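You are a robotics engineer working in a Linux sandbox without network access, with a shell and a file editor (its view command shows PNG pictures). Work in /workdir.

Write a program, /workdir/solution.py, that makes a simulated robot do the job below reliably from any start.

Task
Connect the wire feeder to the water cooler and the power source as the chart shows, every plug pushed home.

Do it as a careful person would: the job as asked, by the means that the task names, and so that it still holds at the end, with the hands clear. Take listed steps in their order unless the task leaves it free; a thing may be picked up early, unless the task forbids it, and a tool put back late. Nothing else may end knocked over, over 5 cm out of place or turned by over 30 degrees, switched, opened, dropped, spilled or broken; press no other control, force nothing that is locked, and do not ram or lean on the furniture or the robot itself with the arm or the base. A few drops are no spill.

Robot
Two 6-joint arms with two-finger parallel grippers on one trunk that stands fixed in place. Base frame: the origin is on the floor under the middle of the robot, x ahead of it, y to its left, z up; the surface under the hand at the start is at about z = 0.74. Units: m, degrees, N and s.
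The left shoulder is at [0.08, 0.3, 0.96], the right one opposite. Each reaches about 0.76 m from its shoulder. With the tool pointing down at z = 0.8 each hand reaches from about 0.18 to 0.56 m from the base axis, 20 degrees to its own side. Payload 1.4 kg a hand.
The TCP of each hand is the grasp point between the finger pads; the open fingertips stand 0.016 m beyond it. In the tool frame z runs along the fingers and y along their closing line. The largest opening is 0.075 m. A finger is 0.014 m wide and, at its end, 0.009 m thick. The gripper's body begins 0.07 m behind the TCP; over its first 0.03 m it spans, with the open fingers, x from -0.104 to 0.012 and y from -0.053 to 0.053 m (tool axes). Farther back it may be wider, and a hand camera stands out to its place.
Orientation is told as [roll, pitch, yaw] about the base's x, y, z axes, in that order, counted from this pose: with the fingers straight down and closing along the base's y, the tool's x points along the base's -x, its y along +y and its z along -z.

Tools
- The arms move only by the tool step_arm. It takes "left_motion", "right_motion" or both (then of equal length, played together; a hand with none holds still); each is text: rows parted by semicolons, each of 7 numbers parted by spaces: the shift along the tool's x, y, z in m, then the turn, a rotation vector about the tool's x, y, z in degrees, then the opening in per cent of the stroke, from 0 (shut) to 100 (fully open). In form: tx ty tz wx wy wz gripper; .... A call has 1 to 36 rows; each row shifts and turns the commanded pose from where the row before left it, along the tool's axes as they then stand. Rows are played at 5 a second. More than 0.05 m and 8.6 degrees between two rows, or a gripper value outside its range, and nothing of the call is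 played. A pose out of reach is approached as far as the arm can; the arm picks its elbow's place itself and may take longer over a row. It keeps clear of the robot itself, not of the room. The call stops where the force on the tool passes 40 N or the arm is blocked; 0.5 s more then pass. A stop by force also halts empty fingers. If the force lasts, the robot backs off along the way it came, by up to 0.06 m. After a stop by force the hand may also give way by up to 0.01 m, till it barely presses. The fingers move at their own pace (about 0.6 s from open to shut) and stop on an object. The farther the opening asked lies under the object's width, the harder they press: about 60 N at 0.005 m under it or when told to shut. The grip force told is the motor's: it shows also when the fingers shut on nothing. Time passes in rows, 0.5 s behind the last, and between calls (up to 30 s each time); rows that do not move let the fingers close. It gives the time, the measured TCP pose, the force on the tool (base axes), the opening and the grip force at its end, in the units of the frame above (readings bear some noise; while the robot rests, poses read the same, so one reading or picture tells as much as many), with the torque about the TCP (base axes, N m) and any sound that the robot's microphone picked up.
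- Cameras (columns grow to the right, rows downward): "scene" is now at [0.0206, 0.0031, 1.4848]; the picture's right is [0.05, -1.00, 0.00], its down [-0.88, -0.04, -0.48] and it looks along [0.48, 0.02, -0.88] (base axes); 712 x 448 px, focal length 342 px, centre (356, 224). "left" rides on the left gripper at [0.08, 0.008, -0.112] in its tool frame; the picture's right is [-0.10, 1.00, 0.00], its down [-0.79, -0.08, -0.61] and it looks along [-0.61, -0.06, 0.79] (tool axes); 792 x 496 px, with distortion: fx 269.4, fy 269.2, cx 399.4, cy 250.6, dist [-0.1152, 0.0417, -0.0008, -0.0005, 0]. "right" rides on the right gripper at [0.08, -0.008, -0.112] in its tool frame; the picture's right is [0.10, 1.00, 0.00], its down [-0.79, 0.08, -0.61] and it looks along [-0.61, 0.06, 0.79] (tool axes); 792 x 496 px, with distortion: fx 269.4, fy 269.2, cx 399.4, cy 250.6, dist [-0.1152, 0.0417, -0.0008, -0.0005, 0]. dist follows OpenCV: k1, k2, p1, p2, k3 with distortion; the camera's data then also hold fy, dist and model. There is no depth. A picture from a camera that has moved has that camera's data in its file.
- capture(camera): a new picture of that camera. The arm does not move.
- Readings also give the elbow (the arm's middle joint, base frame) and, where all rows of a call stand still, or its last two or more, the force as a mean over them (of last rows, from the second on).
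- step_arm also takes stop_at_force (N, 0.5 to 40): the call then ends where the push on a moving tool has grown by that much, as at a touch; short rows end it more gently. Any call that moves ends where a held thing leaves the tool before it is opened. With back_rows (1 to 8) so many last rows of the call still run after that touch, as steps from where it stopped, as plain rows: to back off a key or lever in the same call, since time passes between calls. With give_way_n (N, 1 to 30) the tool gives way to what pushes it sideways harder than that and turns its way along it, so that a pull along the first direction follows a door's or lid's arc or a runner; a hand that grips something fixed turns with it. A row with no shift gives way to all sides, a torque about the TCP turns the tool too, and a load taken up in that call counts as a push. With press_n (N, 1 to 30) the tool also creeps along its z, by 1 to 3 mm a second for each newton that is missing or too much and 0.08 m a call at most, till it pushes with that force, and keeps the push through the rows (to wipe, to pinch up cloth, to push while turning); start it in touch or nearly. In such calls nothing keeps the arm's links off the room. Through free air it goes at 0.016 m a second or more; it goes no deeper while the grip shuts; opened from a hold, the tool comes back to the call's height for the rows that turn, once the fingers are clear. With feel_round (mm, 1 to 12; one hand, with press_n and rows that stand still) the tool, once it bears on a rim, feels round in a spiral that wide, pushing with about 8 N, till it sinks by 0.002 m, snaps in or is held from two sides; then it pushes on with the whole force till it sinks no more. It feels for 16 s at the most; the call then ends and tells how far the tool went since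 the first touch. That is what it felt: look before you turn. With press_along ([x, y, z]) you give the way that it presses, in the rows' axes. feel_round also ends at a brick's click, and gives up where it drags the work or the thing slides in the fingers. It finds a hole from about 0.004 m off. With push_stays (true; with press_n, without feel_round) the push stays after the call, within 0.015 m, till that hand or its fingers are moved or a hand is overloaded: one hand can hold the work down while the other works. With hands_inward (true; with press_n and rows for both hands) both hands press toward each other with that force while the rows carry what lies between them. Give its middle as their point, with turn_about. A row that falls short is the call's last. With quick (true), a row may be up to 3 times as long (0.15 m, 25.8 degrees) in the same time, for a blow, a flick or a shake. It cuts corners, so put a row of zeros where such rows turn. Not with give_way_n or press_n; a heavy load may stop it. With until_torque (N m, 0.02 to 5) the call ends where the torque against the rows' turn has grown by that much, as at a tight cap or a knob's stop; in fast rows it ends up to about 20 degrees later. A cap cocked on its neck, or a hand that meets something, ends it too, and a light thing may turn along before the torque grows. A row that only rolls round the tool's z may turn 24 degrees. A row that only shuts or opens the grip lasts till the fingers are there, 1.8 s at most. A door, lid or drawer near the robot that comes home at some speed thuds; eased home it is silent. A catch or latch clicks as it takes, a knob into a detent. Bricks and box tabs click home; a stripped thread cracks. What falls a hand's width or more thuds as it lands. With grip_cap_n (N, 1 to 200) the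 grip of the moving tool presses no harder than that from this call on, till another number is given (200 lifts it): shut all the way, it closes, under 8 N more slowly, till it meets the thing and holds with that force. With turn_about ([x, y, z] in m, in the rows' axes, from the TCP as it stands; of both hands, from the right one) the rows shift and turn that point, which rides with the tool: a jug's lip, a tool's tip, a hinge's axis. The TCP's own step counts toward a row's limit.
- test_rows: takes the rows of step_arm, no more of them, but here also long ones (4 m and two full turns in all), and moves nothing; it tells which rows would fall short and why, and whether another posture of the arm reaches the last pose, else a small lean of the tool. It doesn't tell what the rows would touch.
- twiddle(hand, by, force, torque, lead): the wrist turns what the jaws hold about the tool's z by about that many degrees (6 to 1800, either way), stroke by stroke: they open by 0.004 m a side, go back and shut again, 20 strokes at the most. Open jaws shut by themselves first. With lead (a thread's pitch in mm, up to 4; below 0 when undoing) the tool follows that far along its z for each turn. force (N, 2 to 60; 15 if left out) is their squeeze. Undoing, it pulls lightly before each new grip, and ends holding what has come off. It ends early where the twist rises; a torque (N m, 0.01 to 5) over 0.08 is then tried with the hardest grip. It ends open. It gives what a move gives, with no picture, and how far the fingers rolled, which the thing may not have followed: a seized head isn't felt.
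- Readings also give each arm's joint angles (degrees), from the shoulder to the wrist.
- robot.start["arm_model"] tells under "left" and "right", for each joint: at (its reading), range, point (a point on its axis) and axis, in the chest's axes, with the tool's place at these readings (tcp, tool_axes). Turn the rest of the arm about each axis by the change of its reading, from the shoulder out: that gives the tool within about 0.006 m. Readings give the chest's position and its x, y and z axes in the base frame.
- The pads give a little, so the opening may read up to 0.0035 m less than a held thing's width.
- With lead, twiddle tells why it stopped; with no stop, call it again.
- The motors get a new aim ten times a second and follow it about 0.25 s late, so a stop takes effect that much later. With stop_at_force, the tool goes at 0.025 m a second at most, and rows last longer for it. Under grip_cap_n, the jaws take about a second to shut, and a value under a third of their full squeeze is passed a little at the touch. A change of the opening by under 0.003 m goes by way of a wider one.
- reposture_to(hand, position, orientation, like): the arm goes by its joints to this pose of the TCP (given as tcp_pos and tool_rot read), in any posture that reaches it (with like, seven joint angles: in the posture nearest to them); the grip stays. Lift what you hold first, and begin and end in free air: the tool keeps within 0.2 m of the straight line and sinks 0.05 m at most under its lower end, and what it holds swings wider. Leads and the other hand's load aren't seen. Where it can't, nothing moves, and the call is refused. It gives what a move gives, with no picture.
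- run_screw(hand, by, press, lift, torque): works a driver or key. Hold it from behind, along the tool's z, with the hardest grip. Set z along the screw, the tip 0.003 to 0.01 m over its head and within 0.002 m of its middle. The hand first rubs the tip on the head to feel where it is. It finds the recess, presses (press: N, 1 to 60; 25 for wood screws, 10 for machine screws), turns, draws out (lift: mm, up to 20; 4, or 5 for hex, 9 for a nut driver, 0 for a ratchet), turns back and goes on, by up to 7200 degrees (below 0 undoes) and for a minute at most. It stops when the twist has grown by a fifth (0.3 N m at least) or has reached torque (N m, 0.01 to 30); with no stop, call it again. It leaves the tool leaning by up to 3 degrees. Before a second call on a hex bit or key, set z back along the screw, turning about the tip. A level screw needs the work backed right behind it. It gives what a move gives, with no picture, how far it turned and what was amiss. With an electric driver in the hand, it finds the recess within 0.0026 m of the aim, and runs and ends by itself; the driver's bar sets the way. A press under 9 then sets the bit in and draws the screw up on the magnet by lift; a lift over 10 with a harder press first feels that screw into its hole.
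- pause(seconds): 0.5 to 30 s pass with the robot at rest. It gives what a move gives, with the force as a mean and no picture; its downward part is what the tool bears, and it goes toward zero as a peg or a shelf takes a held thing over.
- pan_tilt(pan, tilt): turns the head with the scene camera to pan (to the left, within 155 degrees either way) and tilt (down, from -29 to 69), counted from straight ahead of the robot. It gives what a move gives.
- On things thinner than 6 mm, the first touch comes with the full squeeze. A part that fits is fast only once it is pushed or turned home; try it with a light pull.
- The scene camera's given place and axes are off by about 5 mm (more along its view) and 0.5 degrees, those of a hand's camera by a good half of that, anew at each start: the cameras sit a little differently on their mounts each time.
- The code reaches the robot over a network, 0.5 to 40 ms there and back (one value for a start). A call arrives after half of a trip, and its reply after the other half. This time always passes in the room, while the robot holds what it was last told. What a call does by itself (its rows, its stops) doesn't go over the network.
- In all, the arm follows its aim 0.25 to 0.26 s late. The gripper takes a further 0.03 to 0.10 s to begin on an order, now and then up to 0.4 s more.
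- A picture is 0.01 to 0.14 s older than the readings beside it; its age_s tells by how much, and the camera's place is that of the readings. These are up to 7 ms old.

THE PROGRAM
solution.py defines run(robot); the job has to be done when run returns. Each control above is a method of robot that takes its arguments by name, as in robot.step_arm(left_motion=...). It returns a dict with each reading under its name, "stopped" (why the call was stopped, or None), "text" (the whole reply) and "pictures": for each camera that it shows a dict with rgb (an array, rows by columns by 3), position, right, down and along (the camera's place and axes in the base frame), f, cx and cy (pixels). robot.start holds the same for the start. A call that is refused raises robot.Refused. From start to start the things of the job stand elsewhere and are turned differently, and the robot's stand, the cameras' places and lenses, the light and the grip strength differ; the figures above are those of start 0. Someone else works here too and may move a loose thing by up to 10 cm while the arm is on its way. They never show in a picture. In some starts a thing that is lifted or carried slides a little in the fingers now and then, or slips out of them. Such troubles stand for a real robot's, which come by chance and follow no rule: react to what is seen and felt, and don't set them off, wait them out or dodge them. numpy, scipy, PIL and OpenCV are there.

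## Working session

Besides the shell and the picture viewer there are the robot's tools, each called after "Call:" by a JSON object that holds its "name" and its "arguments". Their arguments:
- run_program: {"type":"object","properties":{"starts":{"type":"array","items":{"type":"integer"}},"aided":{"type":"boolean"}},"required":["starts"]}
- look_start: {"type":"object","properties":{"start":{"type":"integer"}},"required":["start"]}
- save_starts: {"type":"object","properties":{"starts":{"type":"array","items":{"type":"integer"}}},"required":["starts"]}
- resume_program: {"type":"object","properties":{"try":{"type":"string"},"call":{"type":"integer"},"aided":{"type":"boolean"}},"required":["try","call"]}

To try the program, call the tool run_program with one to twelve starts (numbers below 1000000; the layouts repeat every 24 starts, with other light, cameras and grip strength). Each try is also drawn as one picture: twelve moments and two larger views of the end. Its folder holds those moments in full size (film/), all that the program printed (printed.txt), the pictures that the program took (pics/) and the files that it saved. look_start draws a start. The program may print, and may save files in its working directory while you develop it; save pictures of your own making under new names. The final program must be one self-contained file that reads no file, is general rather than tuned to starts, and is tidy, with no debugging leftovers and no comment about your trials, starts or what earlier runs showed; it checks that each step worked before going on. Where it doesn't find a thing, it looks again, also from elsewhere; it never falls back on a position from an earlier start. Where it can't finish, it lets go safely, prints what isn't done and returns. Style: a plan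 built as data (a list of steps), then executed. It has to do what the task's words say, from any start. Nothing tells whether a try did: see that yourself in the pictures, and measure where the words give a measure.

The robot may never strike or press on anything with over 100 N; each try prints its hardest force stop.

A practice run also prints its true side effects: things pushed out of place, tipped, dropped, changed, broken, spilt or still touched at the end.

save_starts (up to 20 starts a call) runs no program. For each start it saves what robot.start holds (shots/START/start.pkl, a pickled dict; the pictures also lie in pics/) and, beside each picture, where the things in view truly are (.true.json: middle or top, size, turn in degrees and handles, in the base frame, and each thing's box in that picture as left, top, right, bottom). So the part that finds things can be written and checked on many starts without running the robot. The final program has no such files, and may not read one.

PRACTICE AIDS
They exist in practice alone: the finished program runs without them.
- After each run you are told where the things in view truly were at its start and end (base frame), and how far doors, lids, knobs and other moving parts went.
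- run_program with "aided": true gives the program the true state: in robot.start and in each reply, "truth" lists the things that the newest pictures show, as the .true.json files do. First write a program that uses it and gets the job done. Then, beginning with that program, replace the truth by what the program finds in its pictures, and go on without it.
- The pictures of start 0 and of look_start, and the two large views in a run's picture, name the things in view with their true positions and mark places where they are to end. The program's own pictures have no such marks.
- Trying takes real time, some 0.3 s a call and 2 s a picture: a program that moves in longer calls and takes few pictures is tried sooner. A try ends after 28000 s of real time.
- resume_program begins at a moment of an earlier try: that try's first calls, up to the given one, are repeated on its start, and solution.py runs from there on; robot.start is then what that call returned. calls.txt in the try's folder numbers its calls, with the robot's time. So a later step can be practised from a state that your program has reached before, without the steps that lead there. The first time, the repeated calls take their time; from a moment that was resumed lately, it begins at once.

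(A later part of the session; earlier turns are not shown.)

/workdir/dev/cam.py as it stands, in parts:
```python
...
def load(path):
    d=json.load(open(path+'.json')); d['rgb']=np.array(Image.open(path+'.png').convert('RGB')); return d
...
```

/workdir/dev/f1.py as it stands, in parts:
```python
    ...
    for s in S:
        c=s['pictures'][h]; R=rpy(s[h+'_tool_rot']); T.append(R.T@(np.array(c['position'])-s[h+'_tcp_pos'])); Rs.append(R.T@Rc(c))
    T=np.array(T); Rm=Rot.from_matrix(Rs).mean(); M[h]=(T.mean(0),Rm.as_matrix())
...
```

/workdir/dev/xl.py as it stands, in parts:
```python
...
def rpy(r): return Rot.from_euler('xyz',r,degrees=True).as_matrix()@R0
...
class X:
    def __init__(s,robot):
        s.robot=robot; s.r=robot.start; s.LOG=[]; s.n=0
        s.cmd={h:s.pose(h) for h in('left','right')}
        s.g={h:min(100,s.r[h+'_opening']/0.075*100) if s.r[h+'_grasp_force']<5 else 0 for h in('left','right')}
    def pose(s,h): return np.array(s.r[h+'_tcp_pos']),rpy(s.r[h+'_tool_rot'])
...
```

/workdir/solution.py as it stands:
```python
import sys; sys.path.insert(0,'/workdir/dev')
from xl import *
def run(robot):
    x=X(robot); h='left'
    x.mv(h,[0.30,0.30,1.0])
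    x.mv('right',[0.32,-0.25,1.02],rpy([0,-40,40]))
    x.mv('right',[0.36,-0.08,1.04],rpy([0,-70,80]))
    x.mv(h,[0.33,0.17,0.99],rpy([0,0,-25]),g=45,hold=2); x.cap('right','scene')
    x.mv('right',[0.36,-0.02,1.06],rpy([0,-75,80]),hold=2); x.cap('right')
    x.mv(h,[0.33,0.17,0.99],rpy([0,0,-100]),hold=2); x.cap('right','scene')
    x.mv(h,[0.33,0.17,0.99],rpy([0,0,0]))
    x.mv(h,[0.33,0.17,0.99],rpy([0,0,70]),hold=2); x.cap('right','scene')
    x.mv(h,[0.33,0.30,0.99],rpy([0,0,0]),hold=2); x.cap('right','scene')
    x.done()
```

View /workdir/dev/g.png

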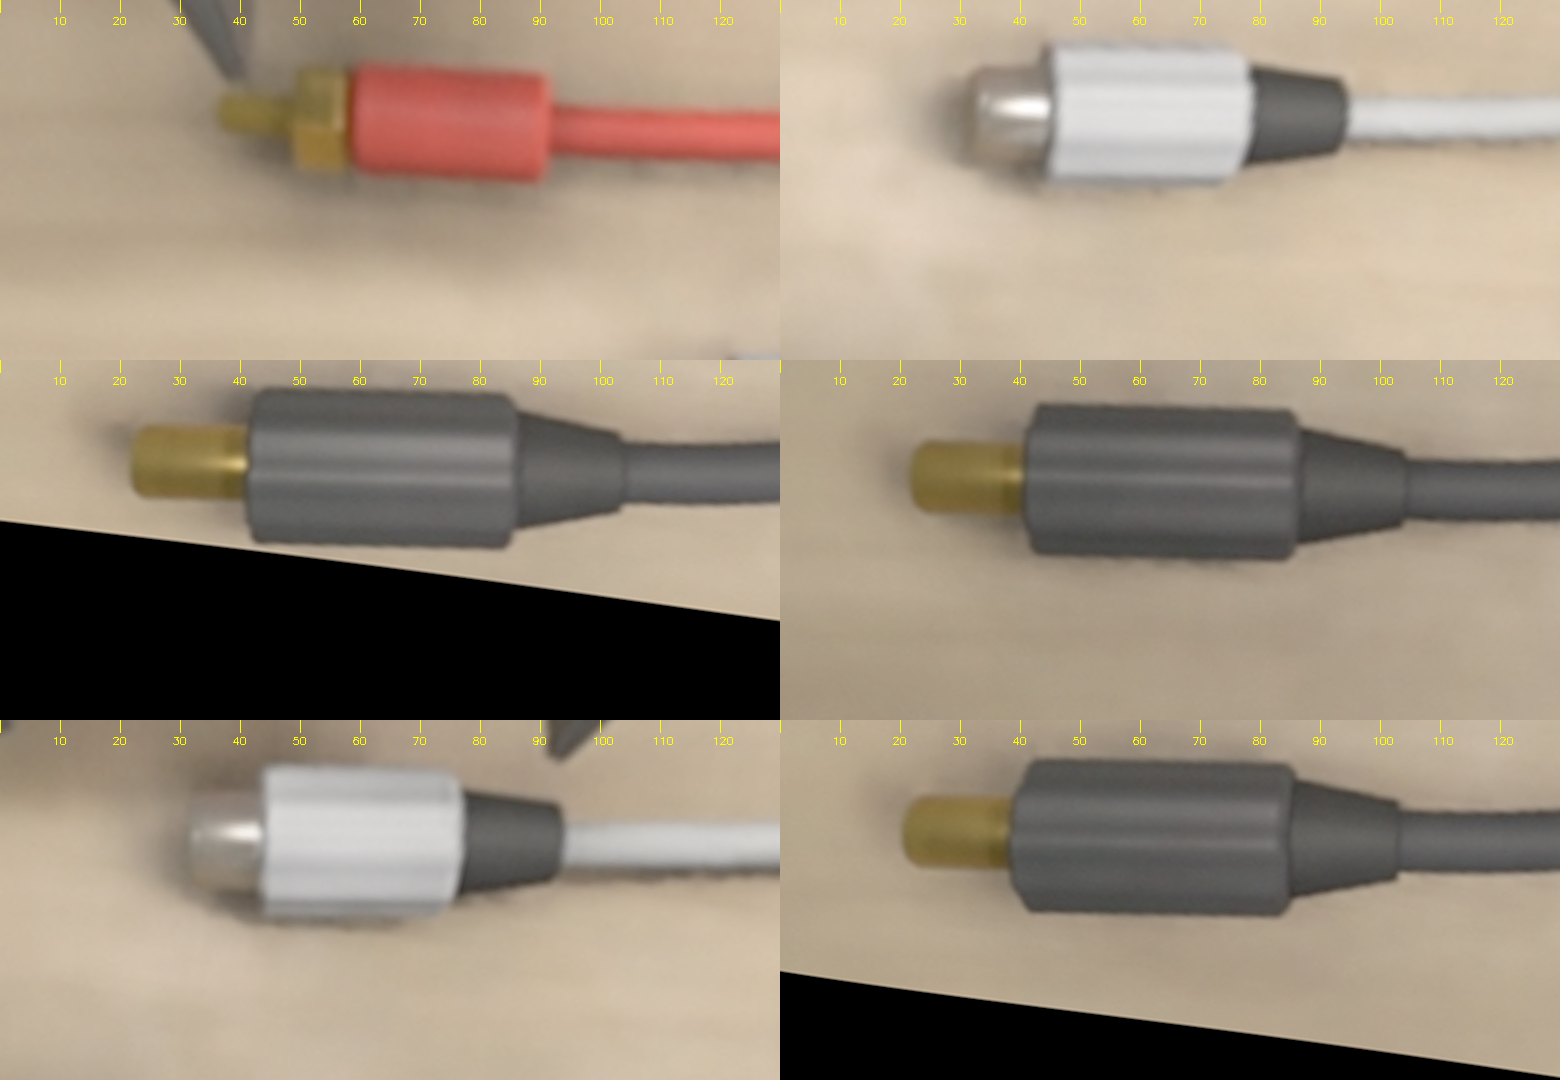

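```bash
mkdir -p /workdir/src && cd /workdir && cat > src/p1_model.py <<'E'
"""Connect the wire feeder to the water cooler and the power source as the chart shows.

The job is a list of steps (see make_plan), one for each plug. Lengths are in metres and angles in
radians. The arms' readings are some degrees off, so every picture of the machines' front panels
also refines a calibration, and all planning is done in the calibrated frame.
"""
from dataclasses import dataclass, field

import cv2
import numpy as np
from scipy.spatial.transform import Rotation

MM = 1e-3
DEG = np.pi / 180
UP = np.array([0.0, 0.0, 1.0])

# ------------------------------------------------------------------------------ the things

TABLE = 0.74
SOCKET_ROW = TABLE + 0.055

# The chart: each lead joins two sockets, which are ringed in its colour.
CHART = {
    "blue": (("feeder", "IN"), ("cooler", "OUT")),
    "red": (("feeder", "OUT"), ("cooler", "IN")),
    "green": (("feeder", "GAS"), ("power", "GAS")),
    "black": (("feeder", "PLUS"), ("power", "PLUS")),
    "grey": (("feeder", "CTRL"), ("power", "CTRL")),
}


@dataclass
class Design:
    """A machine. Places on its front panel are in mm: to the right of its middle, and above its
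    lower row of sockets."""
    width: float
    depth: float
    top: float
    paint: str
    sockets: dict
    screws: tuple
    band: tuple
    prints: tuple = ()
    knobs: tuple = ()


MACHINES = {
    "cooler": Design(0.17, 0.24, 0.94, "blue", {"blue": (-40, 0), "red": (40, 0)},
                     screws=(72, -33, 99.5), band=(-78, 78, 111, 137),
                     prints=tuple((-56, 56, v - 2.3, v + 2.3) for v in (56, 65, 74.2, 83.3, 92.3))),
    "feeder": Design(0.29, 0.27, 0.94, "light",
                     {"blue": (-110, 0), "red": (-55, 60), "green": (0, 0), "grey": (55, 60),
                      "black": (110, 0)},
                     screws=(131, -33, 99), band=(-136.5, 136.5, 110, 136.5)),
    "power": Design(0.20, 0.28, 0.96, "red", {"green": (-62, 0), "grey": (0, 60), "black": (62, 0)},
                    screws=(86, -33, 118), band=(-92, 92, 127.7, 155),
                    prints=((-75.6, -31.4, 95.3, 116.4),), knobs=((56, 103),)),
}
RING_RADIUS = 19.3 * MM


@dataclass
class Lead:
    """A lead and how its plugs are held. The parts of a plug run from its tip backward, each as
    (start, end, radius at the start, radius at the end, look) in mm; the last is the cable."""
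    parts: tuple
    radius: float
    pin: float
    hold_at: float
    lean: float

    @property
    def length(self):
        return self.parts[-1][0] * MM

    @property
    def cable_radius(self):
        return self.parts[-1][2] * MM

    @property
    def look(self):
        return self.parts[-1][4]


def hose(colour):
    return Lead(((0, 14, 3.5, 3.5, "brass"), (14, 23, 8.3, 8.3, "brass"), (23, 56, 9, 9, colour),
                 (56, 68, 4.5, 4.5, colour)), 9 * MM, 14 * MM, 53 * MM, 47 * DEG)


LEADS = {
    "blue": hose("blue"),
    "red": hose("red"),
    "green": hose("green"),
    "grey": Lead(((0, 14, 8.5, 8.5, "steel"), (14, 46, 11.7, 11.7, "light"), (46, 62, 8.5, 6, "dark"),
                  (62, 74, 4.5, 4.5, "light")), 12 * MM, 14 * MM, 50 * MM, 48.5 * DEG),
    "black": Lead(((0, 20, 6, 6, "brass"), (20, 64, 12.5, 12.5, "dark"), (64, 82, 9.7, 6.5, "dark"),
                   (82, 94, 5, 5, "dark")), 13 * MM, 20 * MM, 62 * MM, 46 * DEG),
}
CABLE_LENGTH = 0.444

# ------------------------------------------------------------------------------ geometry


def unit(v):
    return v / np.linalg.norm(v, axis=-1, keepdims=True)


def spin(axis, angle):
    """Rotation matrices about one coordinate axis."""
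    angle = np.asarray(angle, float)
    i, j = (axis + 1) % 3, (axis + 2) % 3
    m = np.zeros(angle.shape + (3, 3))
    m[..., axis, axis] = 1
    m[..., i, i] = m[..., j, j] = np.cos(angle)
    m[..., j, i] = np.sin(angle)
    m[..., i, j] = -np.sin(angle)
    return m


def turn(vector):
    return Rotation.from_rotvec(vector).as_matrix()


def turn_vector(matrix):
    return Rotation.from_matrix(matrix).as_rotvec()


def apply(axes, v):
    return (axes @ np.asarray(v, float)[..., None])[..., 0]


def grid(*ranges):
    """All combinations of the given values, one to a row."""
    return np.stack(np.meshgrid(*ranges, indexing="ij"), -1).reshape(-1, len(ranges))


@dataclass
class Pose:
    """A place and three axes (the matrix's columns), or an array of them."""
    at: np.ndarray
    axes: np.ndarray

    def __matmul__(self, other):
        return Pose(self.at + apply(self.axes, other.at), self.axes @ other.axes)

    def __getitem__(self, index):
        return Pose(self.at[index], self.axes[index])

    def inverse(self):
        back = np.swapaxes(self.axes, -1, -2)
        return Pose(-apply(back, self.at), back)

    def points(self, local):
        return self.at[..., None, :] + np.asarray(local, float) @ np.swapaxes(self.axes, -1, -2)

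    def moved(self, shift):
        at = self.at + shift
        return Pose(at, np.broadcast_to(self.axes, at.shape + (3,)))

    def nudged(self, twist):
        """Shifted and turned by six numbers in its own axes."""
        return self @ Pose(np.asarray(twist, float)[..., :3], turn(np.asarray(twist, float)[..., 3:]))

    def toward(self, other, share):
        share = np.asarray(share, float)[..., None]
        return Pose(self.at + share * (other.at - self.at),
                    self.axes @ turn(share * turn_vector(self.axes.T @ other.axes)))

    @property
    def ahead(self):
        return self.axes[..., 0]

    @property
    def heading(self):
        return np.arctan2(self.axes[..., 1, 0], self.axes[..., 0, 0])


def level(x, y, z, heading):
    x, y, z, heading = np.broadcast_arrays(x, y, z, heading)
    return Pose(np.stack([x, y, z], -1).astype(float), spin(2, heading))


def on_panel(places):
    """Panel places (mm) in the panel's frame, whose x points into the machine."""
    places = np.asarray(places, float) * MM
    return np.stack([0 * places[..., 0], -places[..., 0], places[..., 1]], -1)


def tool_axes(heading, lean, roll=0.0):
    """Fingers down, leaning toward the heading and rolled about it; the jaws close across it."""
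    return spin(2, heading) @ spin(0, roll) @ spin(1, np.pi - np.asarray(lean, float))


@dataclass
class Box:
    pose: Pose
    low: tuple
    high: tuple

    def distance(self, points):
        middle, half = np.add(self.high, self.low) / 2, np.subtract(self.high, self.low) / 2
        out = np.abs((points - self.pose.at) @ self.pose.axes - middle) - half
        return np.linalg.norm(np.maximum(out, 0), axis=-1) + np.minimum(out.max(-1), 0)

    def hit_by(self, origin, rays):
        """How far each ray goes before it enters the box (infinite if it misses)."""
        origin = (origin - self.pose.at) @ self.pose.axes
        rays = rays @ self.pose.axes + 1e-9
        a, b = (self.low - origin) / rays, (self.high - origin) / rays
        enter, leave = np.minimum(a, b).max(-1), np.maximum(a, b).min(-1)
        return np.where((enter < leave) & (enter > 0), enter, np.inf)


# ------------------------------------------------------------------------------ the robot

SIDES = {"left": 1, "right": -1}
STROKE = 0.075
UPPER_ARM, FOREARM, FOREARM_BEND, WRIST_LINK = 0.26405, 0.25224, 13.76 * DEG, 0.0741
WRIST_TO_TCP = np.array([0.0441, 0.0, 0.1662])
JOINT_RANGE = np.array([[-148, 173], [-88, 118], [2, 175], [-88, 88], [2, 178], [-118, 118]]) * DEG
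WRIST_STIFFNESS = 20.0
BASE = level(0, 0, 0, 0)
TRUNK = (Box(BASE, (-0.15, -0.42, 0.84), (0.15, 0.42, 0.895)),
         Box(BASE, (-0.12, -0.12, 0.0), (0.10, 0.12, 0.85)),
         Box(BASE, (-0.12, -0.05, 0.89), (0.03, 0.05, 1.40)))

# Balls (x, y, z, radius in mm, tool frame) that fill one finger, from its pad, and the gripper.
FINGER_BALLS = MM * np.array([
    (0, 4, 11, 7), (-2, 7, -10, 9), (-22, 6, -10, 8), (-4, 12, -36, 12), (-28, 12, -36, 12),
    (-50, 8, -34, 9), (-1, 17, -56, 9), (-45, 17, -56, 9), (-70, 8, -47, 8), (-93, 5, -56, 8),
    (-93, 18, -56, 8)])
GRIPPER_BALLS = MM * np.array(
    [(x, y, -74, 11) for x in (-6, -35, -64, -92) for y in (-43, -15, 15, 43)]
    + [(-88, 0, -92, 16), (-44, 0, -105, 30), (-44, 0, -140, 30), (-44, 0, -175, 30),
       (20, 0, -118, 8), (50, 0, -118, 8), (85, 0, -118, 16)])
WRIST_BALLS = MM * np.array(
    [(x, 22 * np.cos(a), 22 * np.sin(a), 16) for x in (-60, -88) for a in np.arange(6) * np.pi / 3]
    + [(-45, 0, -40, 22), (0, -15, -74, 36), (0, 15, -74, 36)])


def skeleton(side, q):
    """The shoulder, the forearm's frame at the elbow, the wrist's frame and the tool."""
    q1, q2, q3, q4, q5, q6 = np.moveaxis(np.asarray(q, float), -1, 0)
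    plane = spin(2, -q1)
    shoulder = np.array([0.06, 0.3 * SIDES[side], 0.96]) + 0.02 * plane[..., 0]
    elbow = Pose(shoulder + UPPER_ARM * (plane @ spin(1, q2))[..., 2], plane @ spin(1, q2 + q3))
    wrist_axes = plane @ spin(1, q2 + q3 + q4)
    wrist = Pose(elbow.at + FOREARM * (plane @ spin(1, q2 + q3 - FOREARM_BEND))[..., 2]
                 + WRIST_LINK * wrist_axes[..., 2], wrist_axes)
    axes = wrist_axes @ spin(0, np.pi / 2 - q5) @ spin(2, -q6)
    return shoulder, elbow, wrist, Pose(wrist.at + axes @ WRIST_TO_TCP, axes)


def forward(side, q):
    return skeleton(side, q)[-1]


def backward(side, tool):
    """The joint angles for a tool pose, elbow up; not-a-number where it is too far away."""
    wrist = tool.at - tool.axes @ WRIST_TO_TCP - [0.06, 0.3 * SIDES[side], 0.96]
    azimuth = np.arctan2(wrist[..., 1], wrist[..., 0])
    m = spin(2, -azimuth) @ tool.axes
    pitch = np.arctan2(m[..., 0, 2], m[..., 2, 2]) % (2 * np.pi)
    out = np.hypot(wrist[..., 0], wrist[..., 1]) - 0.02 - WRIST_LINK * np.sin(pitch)
    up = wrist[..., 2] - WRIST_LINK * np.cos(pitch)
    with np.errstate(invalid="ignore"):
        bend = np.arccos((out ** 2 + up ** 2 - UPPER_ARM ** 2 - FOREARM ** 2) / (2 * UPPER_ARM * FOREARM))
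    q2 = np.arctan2(out, up) - np.arctan2(FOREARM * np.sin(bend), UPPER_ARM + FOREARM * np.cos(bend))
    q3 = bend + FOREARM_BEND
    return np.stack([-azimuth, q2, q3, pitch - q2 - q3, np.pi / 2 + np.arcsin(np.clip(m[..., 1, 2], -1, 1)),
                     -np.arctan2(m[..., 1, 0], m[..., 1, 1])], -1)


def hand_balls(opening):
    finger = FINGER_BALLS + [0, opening / 2, 0, 0]
    return np.vstack([finger, finger * [1, -1, 1, 1], GRIPPER_BALLS])


def arm_balls(side, q, opening):
    """Centres and radii of balls that fill an arm: the hand's first, the upper arm's last."""
    shoulder, elbow, wrist, tool = skeleton(side, q)
    hand = hand_balls(opening)
    forearm = [(-0.06, 0, z) for z in (0.2, 0.15, 0.1, 0.05)] + [(-0.02, 0, 0)]
    upper = shoulder[..., None, :] + np.array([[0.8], [0.6], [0.4], [0.2]]) * (elbow.at - shoulder)[..., None, :]
    centres = [tool.points(hand[:, :3]), wrist.points(WRIST_BALLS[:, :3]), elbow.points(forearm), upper]
    radii = [hand[:, 3], WRIST_BALLS[:, 3], [0.035, 0.035, 0.038, 0.05, 0.058], [0.04] * 4]
    return np.concatenate(centres, -2), np.concatenate(radii)


E
cat > dev/build.py <<'E'
import glob,sys
src=''.join(open(f).read() for f in sorted(glob.glob('/workdir/src/p*.py'))).rstrip('\n')+'\n'
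open('/workdir/dev/sol.py','w').write(src)
if 'final' in sys.argv: open('/workdir/solution.py','w').write(src)
E
python3 dev/build.py; python3 - <<'E'
import sys; sys.path.insert(0,'/workdir/dev')
from sol import *; import pickle; from xl import rpy
for n,name,kw,r in pickle.load(open('/workdir/runs/012_start1/log.pkl','rb')):
    if name!='step_arm': continue
    for h in SIDES:
        q=np.array(r[h+'_joint angles'])[[0,1,3,4,5,6]]*DEG; T=Pose(np.array(r[h+'_tcp_pos']),rpy(r[h+'_tool_rot']))
        F=forward(h,q); print(h,np.round((F.at-T.at)*1e3,1),np.round(turn_vector(F.axes@T.axes.T)/DEG,2),np.round((backward(h,T)-q)/DEG,2),np.abs(backward(h,F)-q).max()<1e-9)
print(np.round(tool_axes(0.,0.),2), np.allclose(tool_axes(0.5,0.7),rpy([0,-0.7/DEG,0.5/DEG])))
E
```

```text
left [-0.4  0.1  0. ] [ 0. -0. -0.] [ 0.01  0.08 -0.08 -0.   -0.    0.01] True
right [-0.4  2.   0.3] [ 0.6   0.   -0.11] [ 0.05  0.11 -0.07 -0.05 -0.6   0.15] True
left [-0.5 -0.1 -0. ] [ 0.   0.1 -0. ] [-0.03  0.02 -0.04 -0.08 -0.   -0.03] True
right [ -0.1 -99.9  -0.3] [-4.000e-02  4.000e-02 -7.994e+01] [-1.610e+00  1.000e-02 -6.000e-02  2.000e-02  4.802e+01  6.385e+01] True
left [-0.5 -0.2  0.1] [ 0.   0.1 -0. ] [-0.05  0.02 -0.01 -0.1  -0.   -0.05] True
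right [ 0.000e+00 -4.383e+02  3.000e-01] [ 1.6000e-01 -6.0000e-02 -1.5989e+02] [-3.2800e+01 -2.0000e-02  7.0000e-02 -5.0000e-02  1.1432e+02  6.9530e+01] True
left [ 0.1 -0.2  0.1] [-0.  0. -0.] [-0.02 -0.04  0.07 -0.03  0.   -0.02] True
right [   0.  -438.2    0.5] [ 1.1000e-01 -6.0000e-02 -1.5999e+02] [-3.2760e+01  6.0000e-02  1.0000e-02  8.0000e-02  1.1444e+02  6.9670e+01] True
left [ 0.1 -0.2 -0. ] [-0.  0. -0.] [-0.02 -0.04  0.05 -0.01  0.   -0.02] True
right [-3.000e-01 -5.581e+02  0.000e+00] [-1.0200e+00  4.0000e-02 -1.6053e+02] [-5.1400e+01  5.0000e-02 -1.0000e-02 -1.0000e-01  1.0398e+02  3.9390e+01] True
left [-0.3  0.3  0.4] [-0. -0.  0.] [ 0.01  0.08 -0.01 -0.07  0.    0.01] True
right [-3.000e-01 -5.582e+02 -8.000e-01] [-1.0900e+00  1.2000e-01 -1.6053e+02] [-5.1400e+01 -4.0000e-02 -6.0000e-02 -5.0000e-02  1.0398e+02  3.9420e+01] True
left [-0.1 -0.  -0. ] [-0.06 -0.01  0.  ] [ 0.01  0.05 -0.08  0.05  0.05  0.01] True
right [-1.000e-01 -5.584e+02 -2.000e-01] [-9.8000e-01  4.0000e-02 -1.6053e+02] [-5.1400e+01 -2.0000e-02 -1.0000e-02 -4.0000e-02  1.0397e+02  3.9410e+01] True
left [ 0.3 -0.4  0.3] [-0.04 -0.08 -0.1 ] [-0.04 -0.02  0.09  0.02  0.01  0.06] True
right [ 3.000e-01 -5.584e+02 -1.000e-01] [  -0.79    0.   -160.34] [-5.1440e+01 -8.0000e-02  6.0000e-02 -2.0000e-02  1.0375e+02  3.9350e+01] True
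left [-0.2  0.1  0.1] [-0.  -0.1 -0. ] [ 0.01  0.14 -0.12  0.08  0.    0.01] True
right [ 2.000e-01 -5.584e+02 -2.000e-01] [  -0.79    0.   -160.34] [-5.1430e+01 -6.0000e-02  3.0000e-02  1.0000e-02  1.0376e+02  3.9350e+01] True
[[-1.  0.  0.]
 [ 0.  1.  0.]
 [-0.  0. -1.]] True
```

```bash
cd /workdir && sed -i 's/JOINT_RANGE = np.array(\[\[-148, 173\]/JOINT_RANGE = np.array([[-140, 140]/' src/p1_model.py && cat > src/p2_view.py <<'E'
# ------------------------------------------------------------------------------ pictures

# Corners (mm, tool frame, from the pad) of the two convex pieces of a finger, and of the gripper.
FINGER_PIECES = MM * np.array([
    [(-7, 0, 18), (6, 0, 18), (6, 3, 18), (-7, 3, 18), (-31, 0, -12), (7, 0, -12), (7, 8, -12), (-31, 8, -12)],
    [(-31, 0, -12), (7, 0, -12), (7, 8, -12), (-31, 8, -12), (-66, 0, -56), (9, 0, -56), (9, 28, -56), (-66, 28, -56)]])
GRIPPER_PIECES = MM * np.array([grid((-100, 10), (-60, 60), (-84, -55)), grid((-75, -14), (-32, 32), (-170, -84))])


def sample(image, uv):
    uv = np.asarray(uv, np.float32)
    flat = uv.reshape(-1, 2)
    rows = np.resize(flat, (-(-len(flat) // 1024), 1024, 2))
    out = cv2.remap(image, rows, None, cv2.INTER_LINEAR, borderMode=cv2.BORDER_REPLICATE)
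    return out.reshape((-1,) + image.shape[2:])[:len(flat)].reshape(uv.shape[:-1] + image.shape[2:])


def ramp(value, low, high):
    return np.clip((value - low) / (high - low), 0, 1)


def fill_hull(mask, uv, value=1):
    hull = cv2.convexHull(np.rint(np.clip(uv, -4000, 4000) * 16).astype(np.int32))
    cv2.fillConvexPoly(mask, hull, value, cv2.LINE_8, 4)


class View:
    """A picture with its camera's lens and pose (x right, y down, z along the view)."""

    def __init__(self, camera, picture):
        self.camera = camera
        self.rgb = np.asarray(picture["rgb"], np.float32)
        self.size = np.array(self.rgb.shape[1::-1])
        self.focal = np.array([picture["f"], picture.get("fy", picture["f"])])
        self.centre = np.array([picture["cx"], picture["cy"]])
        self.lens = np.array(picture.get("dist") or [0.0] * 5)
        axes = np.array([picture["right"], picture["down"], picture["along"]], float).T
        self.read = self.pose = Pose(np.array(picture["position"], float), Rotation.from_matrix(axes).as_matrix())
        self.shade = cv2.GaussianBlur(np.log(self.rgb.min(2) + 25), (0, 0), 0.7)
        self.robot = np.zeros(self.rgb.shape[:2], np.uint8)
        self.looks = {}

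    def pixels(self, local):
        """Where points given in the camera's frame fall, and whether that is inside the picture."""
        flat = local[..., :2] / np.maximum(local[..., 2:], 0.005)
        r2 = np.minimum((flat ** 2).sum(-1, keepdims=True), 5)
        k1, k2, p1, p2 = self.lens[:4]
        skew = np.array([p2, p1])
        bent = flat * (1 + k1 * r2 + k2 * r2 ** 2 + 2 * (flat @ skew)[..., None]) + skew * r2
        uv = bent * self.focal + self.centre
        return uv, (local[..., 2] > 0.02) & (uv > 2).all(-1) & (uv < self.size - 3).all(-1)

    def project(self, points):
        return self.pixels((points - self.pose.at) @ self.pose.axes)

    def rays(self, step):
        """The direction of every step-th pixel's ray."""
        v, u = np.meshgrid(*((np.arange(n // step) + 0.5) * step - 0.5 for n in self.size[::-1]), indexing="ij")
        matrix = np.array([[self.focal[0], 0, self.centre[0]], [0, self.focal[1], self.centre[1]], [0, 0, 1]])
        flat = cv2.undistortPoints(np.stack([u, v], -1).reshape(-1, 1, 2), matrix, self.lens)
        return np.dstack([flat.reshape(u.shape + (2,)), np.ones(u.shape)]) @ self.pose.axes.T

    def enlarged(self, small):
        return cv2.resize(small.astype(np.uint8), tuple(int(n) for n in self.size), interpolation=cv2.INTER_NEAREST)

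    def mark_hand(self, mount, opening):
        """Marks the pixels that the camera's own gripper covers."""
        finger = FINGER_PIECES + [0, opening / 2, 0]
        for piece in [*finger, *(finger * [1, -1, 1]), *GRIPPER_PIECES]:
            fill_hull(self.robot, self.pixels((piece - mount.at) @ mount.axes)[0])

    def mark_balls(self, centres, radii):
        local = (centres - self.pose.at) @ self.pose.axes
        for uv, depth, radius in zip(self.pixels(local)[0], local[:, 2], radii):
            if depth > 0.05 and np.abs(uv).max() < 2000:
                cv2.circle(self.robot, (int(uv[0]), int(uv[1])), int(self.focal[0] * radius / depth), 1, -1)

    def mark_trunk(self):
        rays = self.rays(2)
        self.robot |= self.enlarged(np.any([box.hit_by(self.pose.at, rays) < np.inf for box in TRUNK[:2]], 0))

    def classify(self):
        """For each look a map from 0 to 1, judged against the colour of the wooden bench."""
        logs = np.log(cv2.GaussianBlur(self.rgb, (0, 0), 0.6) + 10)
        tint = np.dstack([logs[..., 0] - logs[..., 1], logs[..., 2] - logs[..., 1], logs[..., 1]])
        rays = self.rays(4)
        ground = self.pose.at + rays * ((TABLE - self.pose.at[2]) / np.minimum(rays[..., 2:], -1e-3))
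        near = (np.hypot(ground[..., 0] - 0.3, ground[..., 1]) < 0.55) & (self.robot[2::4, 2::4] == 0)
        bench = tint[2::4, 2::4][near if near.sum() > 200 else self.robot[2::4, 2::4] == 0]
        wood = np.array([0.17, -0.28, 5.0])
        for width in (0.15, 0.1, 0.06):
            close = np.hypot(*(bench - wood)[:, :2].T) < width
            if close.sum() > 20:
                wood = np.median(bench[close], 0)
        red, blue, bright = np.moveaxis(tint - wood.astype(np.float32), -1, 0)
        cool = blue - red
        plain = ramp(np.hypot(red + 0.18, blue - 0.3), 0.42, 0.28)
        self.looks = {
            "red": ramp(red, 0.25, 0.65) * ramp(blue, -0.55, -0.3),
            "green": ramp(red + 0.5 * blue, -0.15, -0.5) * ramp(red, -0.25, -0.5),
            "blue": ramp(blue - 0.5 * red, 0.55, 1.0) * ramp(red, -0.1, -0.3),
            "brass": ramp(blue, -0.13, -0.42) * ramp(np.abs(red), 0.45, 0.25),
            "light": ramp(cool, 0.15, 0.32) * plain * ramp(bright, -0.8, -0.5),
            "dark": ramp(bright, -0.45, -0.95) * ramp(cool, 0.03, 0.2) * plain,
            "wood": ramp(np.hypot(red, blue), 0.24, 0.12) * ramp(bright, -1.3, -0.9),
        }
        self.looks["steel"] = np.maximum(ramp(cool, 0.04, 0.25) * plain, 0.3 * self.looks["wood"])

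    def evidence(self, look, points, hidden):
        """From -1 to 1: how much each point shows that look; 0 where it cannot be seen."""
        uv, inside = self.project(points)
        return sample((2 * self.looks[look] - 1) * (hidden == 0), uv) * inside


def outline(corners, step):
    """Points along a line through the corners, each with a second one a little farther on."""
    points = []
    for a, b in zip(corners[:-1], corners[1:]):
        count = max(1, round(np.linalg.norm(b - a) / step))
        at = a + (np.arange(count)[:, None] + 0.5) / count * (b - a)
        points.append(np.stack([at, at + 0.01 * step * unit(b - a)], 1))
    return np.vstack(points)


def edge_normals(view, edges):
    """The edges' pixels, the normals from their dark side to their bright side, and which are in view."""
    uv, inside = view.pixels(edges)
    along = unit(uv[:, 1] - uv[:, 0] + 1e-12)
    return uv[:, 0], np.stack([-along[:, 1], along[:, 0]], -1), inside[:, 0]


def fit_edges(view, edges_at, information, x, spans, hidden=None):
    """Finds the x that lays the model edges_at(x) on the picture's edges; x's prior is about zero.

    Returns x, the information on it, and the numbers of edge points that match and that are in view.
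    """
    for span in spans:
        uv, normal, usable = edge_normals(view, edges_at(x))
        if hidden is not None:
            usable &= sample(hidden, uv) == 0
        offsets = np.arange(-span - 1, span + 1.01, 0.5)
        profile = sample(view.shade, uv[:, None] + normal[:, None] * offsets[:, None])
        rise, offsets = profile[:, 2:] - profile[:, :-2], offsets[2:-2]
        peak = np.argmax(rise[:, 1:-1] * np.exp(-0.5 * (offsets / span) ** 2), 1)
        before, top, after = (rise[np.arange(len(uv)), peak + k] for k in range(3))
        found = usable & (top > 0.04) & (top >= before) & (top >= after)
        shift = offsets[peak] + 0.25 * (before - after) / np.minimum(before - 2 * top + after, -1e-6)

        def misfit(at):
            return (((view.pixels(edges_at(at)[:, 0])[0] - uv) * normal).sum(1) - shift)[found]

        error = misfit(x)
        slope = np.stack([(misfit(x + 1e-5 * e) - error) / 1e-5 for e in np.eye(len(x))], 1)
        for _ in range(4):
            weight = 0.5 / (1 + (error / (0.4 * span)) ** 2) ** 2
            total = information + slope.T @ (slope * weight[:, None])
            step = np.linalg.solve(total, -slope.T @ (weight * error) - information @ x)
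            x, error = x + step, error + slope @ step
    return x, total, int((np.abs(error) < 0.9).sum()), int(usable.sum())


E
python3 dev/build.py; cat > dev/f4.py <<'E'
import sys; sys.path.insert(0,'/workdir/dev')
from sol import *; import pickle; from xl import rpy
from scipy.optimize import least_squares
from PIL import Image
S=[pickle.load(open(f'/workdir/shots/{s}/start.pkl','rb')) for s in range(24)]
V=[]
for s in S:
    for h in SIDES:
        v=View(h,s['pictures'][h]); T=Pose(np.array(s[h+'_tcp_pos']),rpy(s[h+'_tool_rot'])); V.append((v,T.inverse()@v.read,s[h+'_opening']))
# +y finger: inner bottom, inner bend, tip inner, tip outer, kink, shoulder
C=MM*np.array([(-42,0,-32),(-6,0,14),(5,0,18),(5,2.3,18),(7,8,-12),(7.5,20,-42)],float)
def edges(C,o):
    E=outline(C+[0,o/2,0],0.004) if 0 else np.vstack([np.stack([a+(b-a)*t,a+(b-a)*(t+1e-3)])[None] for a,b,n in zip(C[:-1],C[1:],(14,3,1,8,8)) for t in (np.arange(n)+.5)/n])+[0,o/2,0]
    return np.vstack([E[:,::-1],(E*[1,-1,1])])
info=np.diag(np.array([.004,.004,.004,.005,.005,.005])**-2.)
X=np.zeros((48,6))
for it in range(6):
    D=[];N=[]
    for i,(v,m,o) in enumerate(V):
        E=edges(C,o); f=lambda x:(E-m.nudged(x).at)@m.nudged(x).axes
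        X[i],_,n,tot=fit_edges(v,f,info,X[i],(10,8,6,4,3,2) if it==0 else (4,3,2)); N.append(n)
        uv,nr,ok=edge_normals(v,f(X[i])); off=np.arange(-3,3.01,.25); pr=sample(v.shade,uv[:,None]+nr[:,None]*off[:,None]); g=pr[:,4:]-pr[:,:-4]
        D.append((uv+nr*off[2:-2][g.argmax(1)][:,None],nr,g.max(1)>0.1))
    Xc=X-np.r_[X.mean(0)]
    print(it,np.array(N).mean(),np.min(N),np.round(X.mean(0)*1e3,2),np.round(X.std(0)*1e3,2))
    def mk(p):
        c=C.copy(); c[0,0]+=p[0]; c[1,0]+=p[1]; c[1,2]+=p[2]; c[2,0]+=p[3]; c[3,0]+=p[3]; c[2,2]+=p[4]; c[3,2]+=p[4]; c[3,1]+=p[5]; c[4,1:]+=p[6:8]; c[5,1]+=p[8]; c[:3,1]+=p[9]; return c
    def res(p):
        c=mk(p); r=[]
        for (v,m,o),x,(t,nr,ok) in zip(V,Xc,D):
            mm=m.nudged(x); r.append(((v.pixels((edges(c,o)[:,0]-mm.at)@mm.axes)[0]-t)*nr).sum(1)[ok])
        return np.concatenate(r+[p*300])
    o=least_squares(res,np.zeros(10),loss='soft_l1',f_scale=0.5,x_scale=1e-3); C=mk(o.x); X=Xc
    print(np.round(C*1e3,1).tolist(),np.median(np.abs(o.fun)))
print(np.round(X[2:4]*1e3,1), N)
E
python3 dev/f4.py
```

```text
Traceback (most recent call last):
  File "/workdir/dev/f4.py", line 9, in <module>
    v=View(h,s['pictures'][h]); T=Pose(np.array(s[h+'_tcp_pos']),rpy(s[h+'_tool_rot'])); V.append((v,T.inverse()@v.read,s[h+'_opening']))
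  File "/workdir/dev/sol.py", line 325, in __init__
    self.lens = np.array(picture.get("dist") or [0.0] * 5)
                         ^^^^^^^^^^^^^^^^^^^^^^^^^^^^^^^^
ValueError: The truth value of an array with more than one element is ambiguous. Use a.any() or a.all()
```

```bash
cd /workdir && sed -i 's/np.array(picture.get("dist") or \[0.0\] \* 5)/np.array(picture.get("dist", np.zeros(5)), float)/' src/p2_view.py && python3 dev/build.py && python3 dev/f4.py
```

```text
0 37.395833333333336 12 [ 0.53 -1.56  0.98  0.04  0.34  0.52] [1.78 1.61 3.38 0.41 0.51 1.18]
[[-39.2, 0.3, -32.0], [-7.5, 0.3, 14.2], [5.9, 0.3, 15.2], [5.9, 3.0, 15.2], [7.0, 6.2, -11.0], [7.5, 18.3, -42.0]] 0.8386582290478071
1 49.0625 15 [ 0.53  0.23 -0.61 -0.35  0.36  0.38] [1.79 1.62 3.58 0.55 0.63 1.52]
[[-39.3, 0.3, -32.0], [-7.5, 0.3, 14.1], [6.2, 0.3, 14.8], [6.2, 2.8, 14.8], [7.0, 6.5, -11.7], [7.5, 18.3, -42.0]] 0.8786921838127766
2 48.875 13 [ 0.52  0.24 -0.56 -0.02  0.39  0.43] [1.78 1.62 3.57 0.56 0.65 1.46]
[[-39.3, 0.3, -32.0], [-7.4, 0.3, 14.1], [6.2, 0.3, 14.8], [6.2, 2.8, 14.8], [7.0, 6.5, -11.7], [7.5, 18.3, -42.0]] 0.8642384294018047
3 48.583333333333336 11 [ 0.53  0.22 -0.56 -0.01  0.35  0.37] [1.79 1.64 3.53 0.52 0.61 1.35]
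[[-39.2, 0.3, -32.0], [-7.4, 0.3, 14.1], [6.3, 0.3, 14.7], [6.3, 2.7, 14.7], [7.0, 6.5, -11.7], [7.5, 18.3, -42.0]] 0.8655936628395127
4 49.166666666666664 12 [ 0.53  0.22 -0.56 -0.02  0.38  0.39] [1.79 1.62 3.55 0.54 0.62 1.35]
[[-39.2, 0.3, -32.0], [-7.4, 0.3, 14.1], [6.2, 0.3, 14.8], [6.2, 2.8, 14.8], [7.0, 6.5, -11.8], [7.5, 18.3, -42.0]] 0.8800830036973726
5 48.208333333333336 14 [ 0.53  0.26 -0.6   0.    0.36  0.37] [1.8  1.62 3.6  0.5  0.6  1.36]
[[-39.2, 0.3, -32.0], [-7.3, 0.3, 14.1], [6.3, 0.3, 14.7], [6.3, 2.8, 14.7], [7.0, 6.5, -11.7], [7.5, 18.3, -42.0]] 0.8619045874615083
[[ 0.8  0.5 -3.5  0.3 -0.1 -0.5]
 [-2.6  0.8  3.4 -0.1 -0.6  0.3]] [47, 50, 54, 42, 24, 16, 57, 48, 58, 52, 55, 54, 51, 56, 52, 58, 42, 59, 52, 49, 53, 54, 51, 20, 54, 49, 49, 60, 51, 53, 52, 48, 63, 41, 44, 54, 56, 46, 52, 60, 49, 56, 43, 30, 46, 59, 14, 31]
```

```bash
cd /workdir && sed -i 's/self.centre = np.array(\[picture\["cx"\], picture\["cy"\]\])/self.centre = np.array([picture["cx"], picture["cy"]]) - 0.5/' src/p2_view.py && python3 dev/build.py && sed -i 's/Xc=X-np.r_\[X.mean(0)\]/Xc=X-X.mean(0)*[0,1,1,1,0,0]/; s/np.median(np.abs(o.fun)))/np.median(np.abs(o.fun)),np.round(o.x*1e3,2))/; s/(10,8,6,4,3,2) if it==0 else (4,3,2)/(10,8,6,4,3,2)/' dev/f4.py && cat >> dev/f4.py <<'E'
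ims=[]
for i in list(np.argsort(N)[:4])+[0,1]:
    v,m,o=V[i]; mm=m.nudged(X[i]); uv=v.pixels((edges(C,o)[:,0]-mm.at)@mm.axes)[0]
    im=cv2.resize(np.clip(v.rgb*1.3,0,255).astype(np.uint8)[195:345,240:560],None,fx=2.4,fy=2.4,interpolation=cv2.INTER_CUBIC)
    for p in (uv-[240,195]+.5)*2.4-.5: cv2.circle(im,(int(p[0]+.5),int(p[1]+.5)),1,(0,255,0),-1)
    ims.append(im)
Image.fromarray(np.vstack([np.hstack(ims[i:i+2]) for i in(0,2,4)])).save('/workdir/dev/g.png')
E
python3 dev/f4.py | tail -4
```

```text
5 51.125 10 [ 0.35  0.03 -0.04  0.03  0.21  0.18] [1.88 1.63 3.73 0.55 0.68 1.65]
[[-38.5, 0.1, -32.0], [-7.0, 0.1, 13.8], [6.0, 0.1, 14.6], [6.0, 2.7, 14.6], [7.0, 6.9, -13.6], [7.5, 18.2, -42.0]] 0.2360232145555085 [-0.07 -0.07  0.06 -0.04  0.08  0.03  0.    0.01  0.    0.03]
[[ 1.   0.5 -3.7  0.6  0.1  0.1]
 [-2.3  0.8  3.3  0.1 -0.4  0.1]] [51, 60, 57, 49, 23, 26, 56, 52, 56, 56, 56, 57, 56, 61, 51, 60, 44, 63, 56, 54, 47, 58, 51, 54, 51, 49, 45, 61, 54, 53, 56, 46, 54, 52, 51, 50, 57, 53, 54, 58, 56, 61, 48, 30, 56, 61, 10, 34]
```

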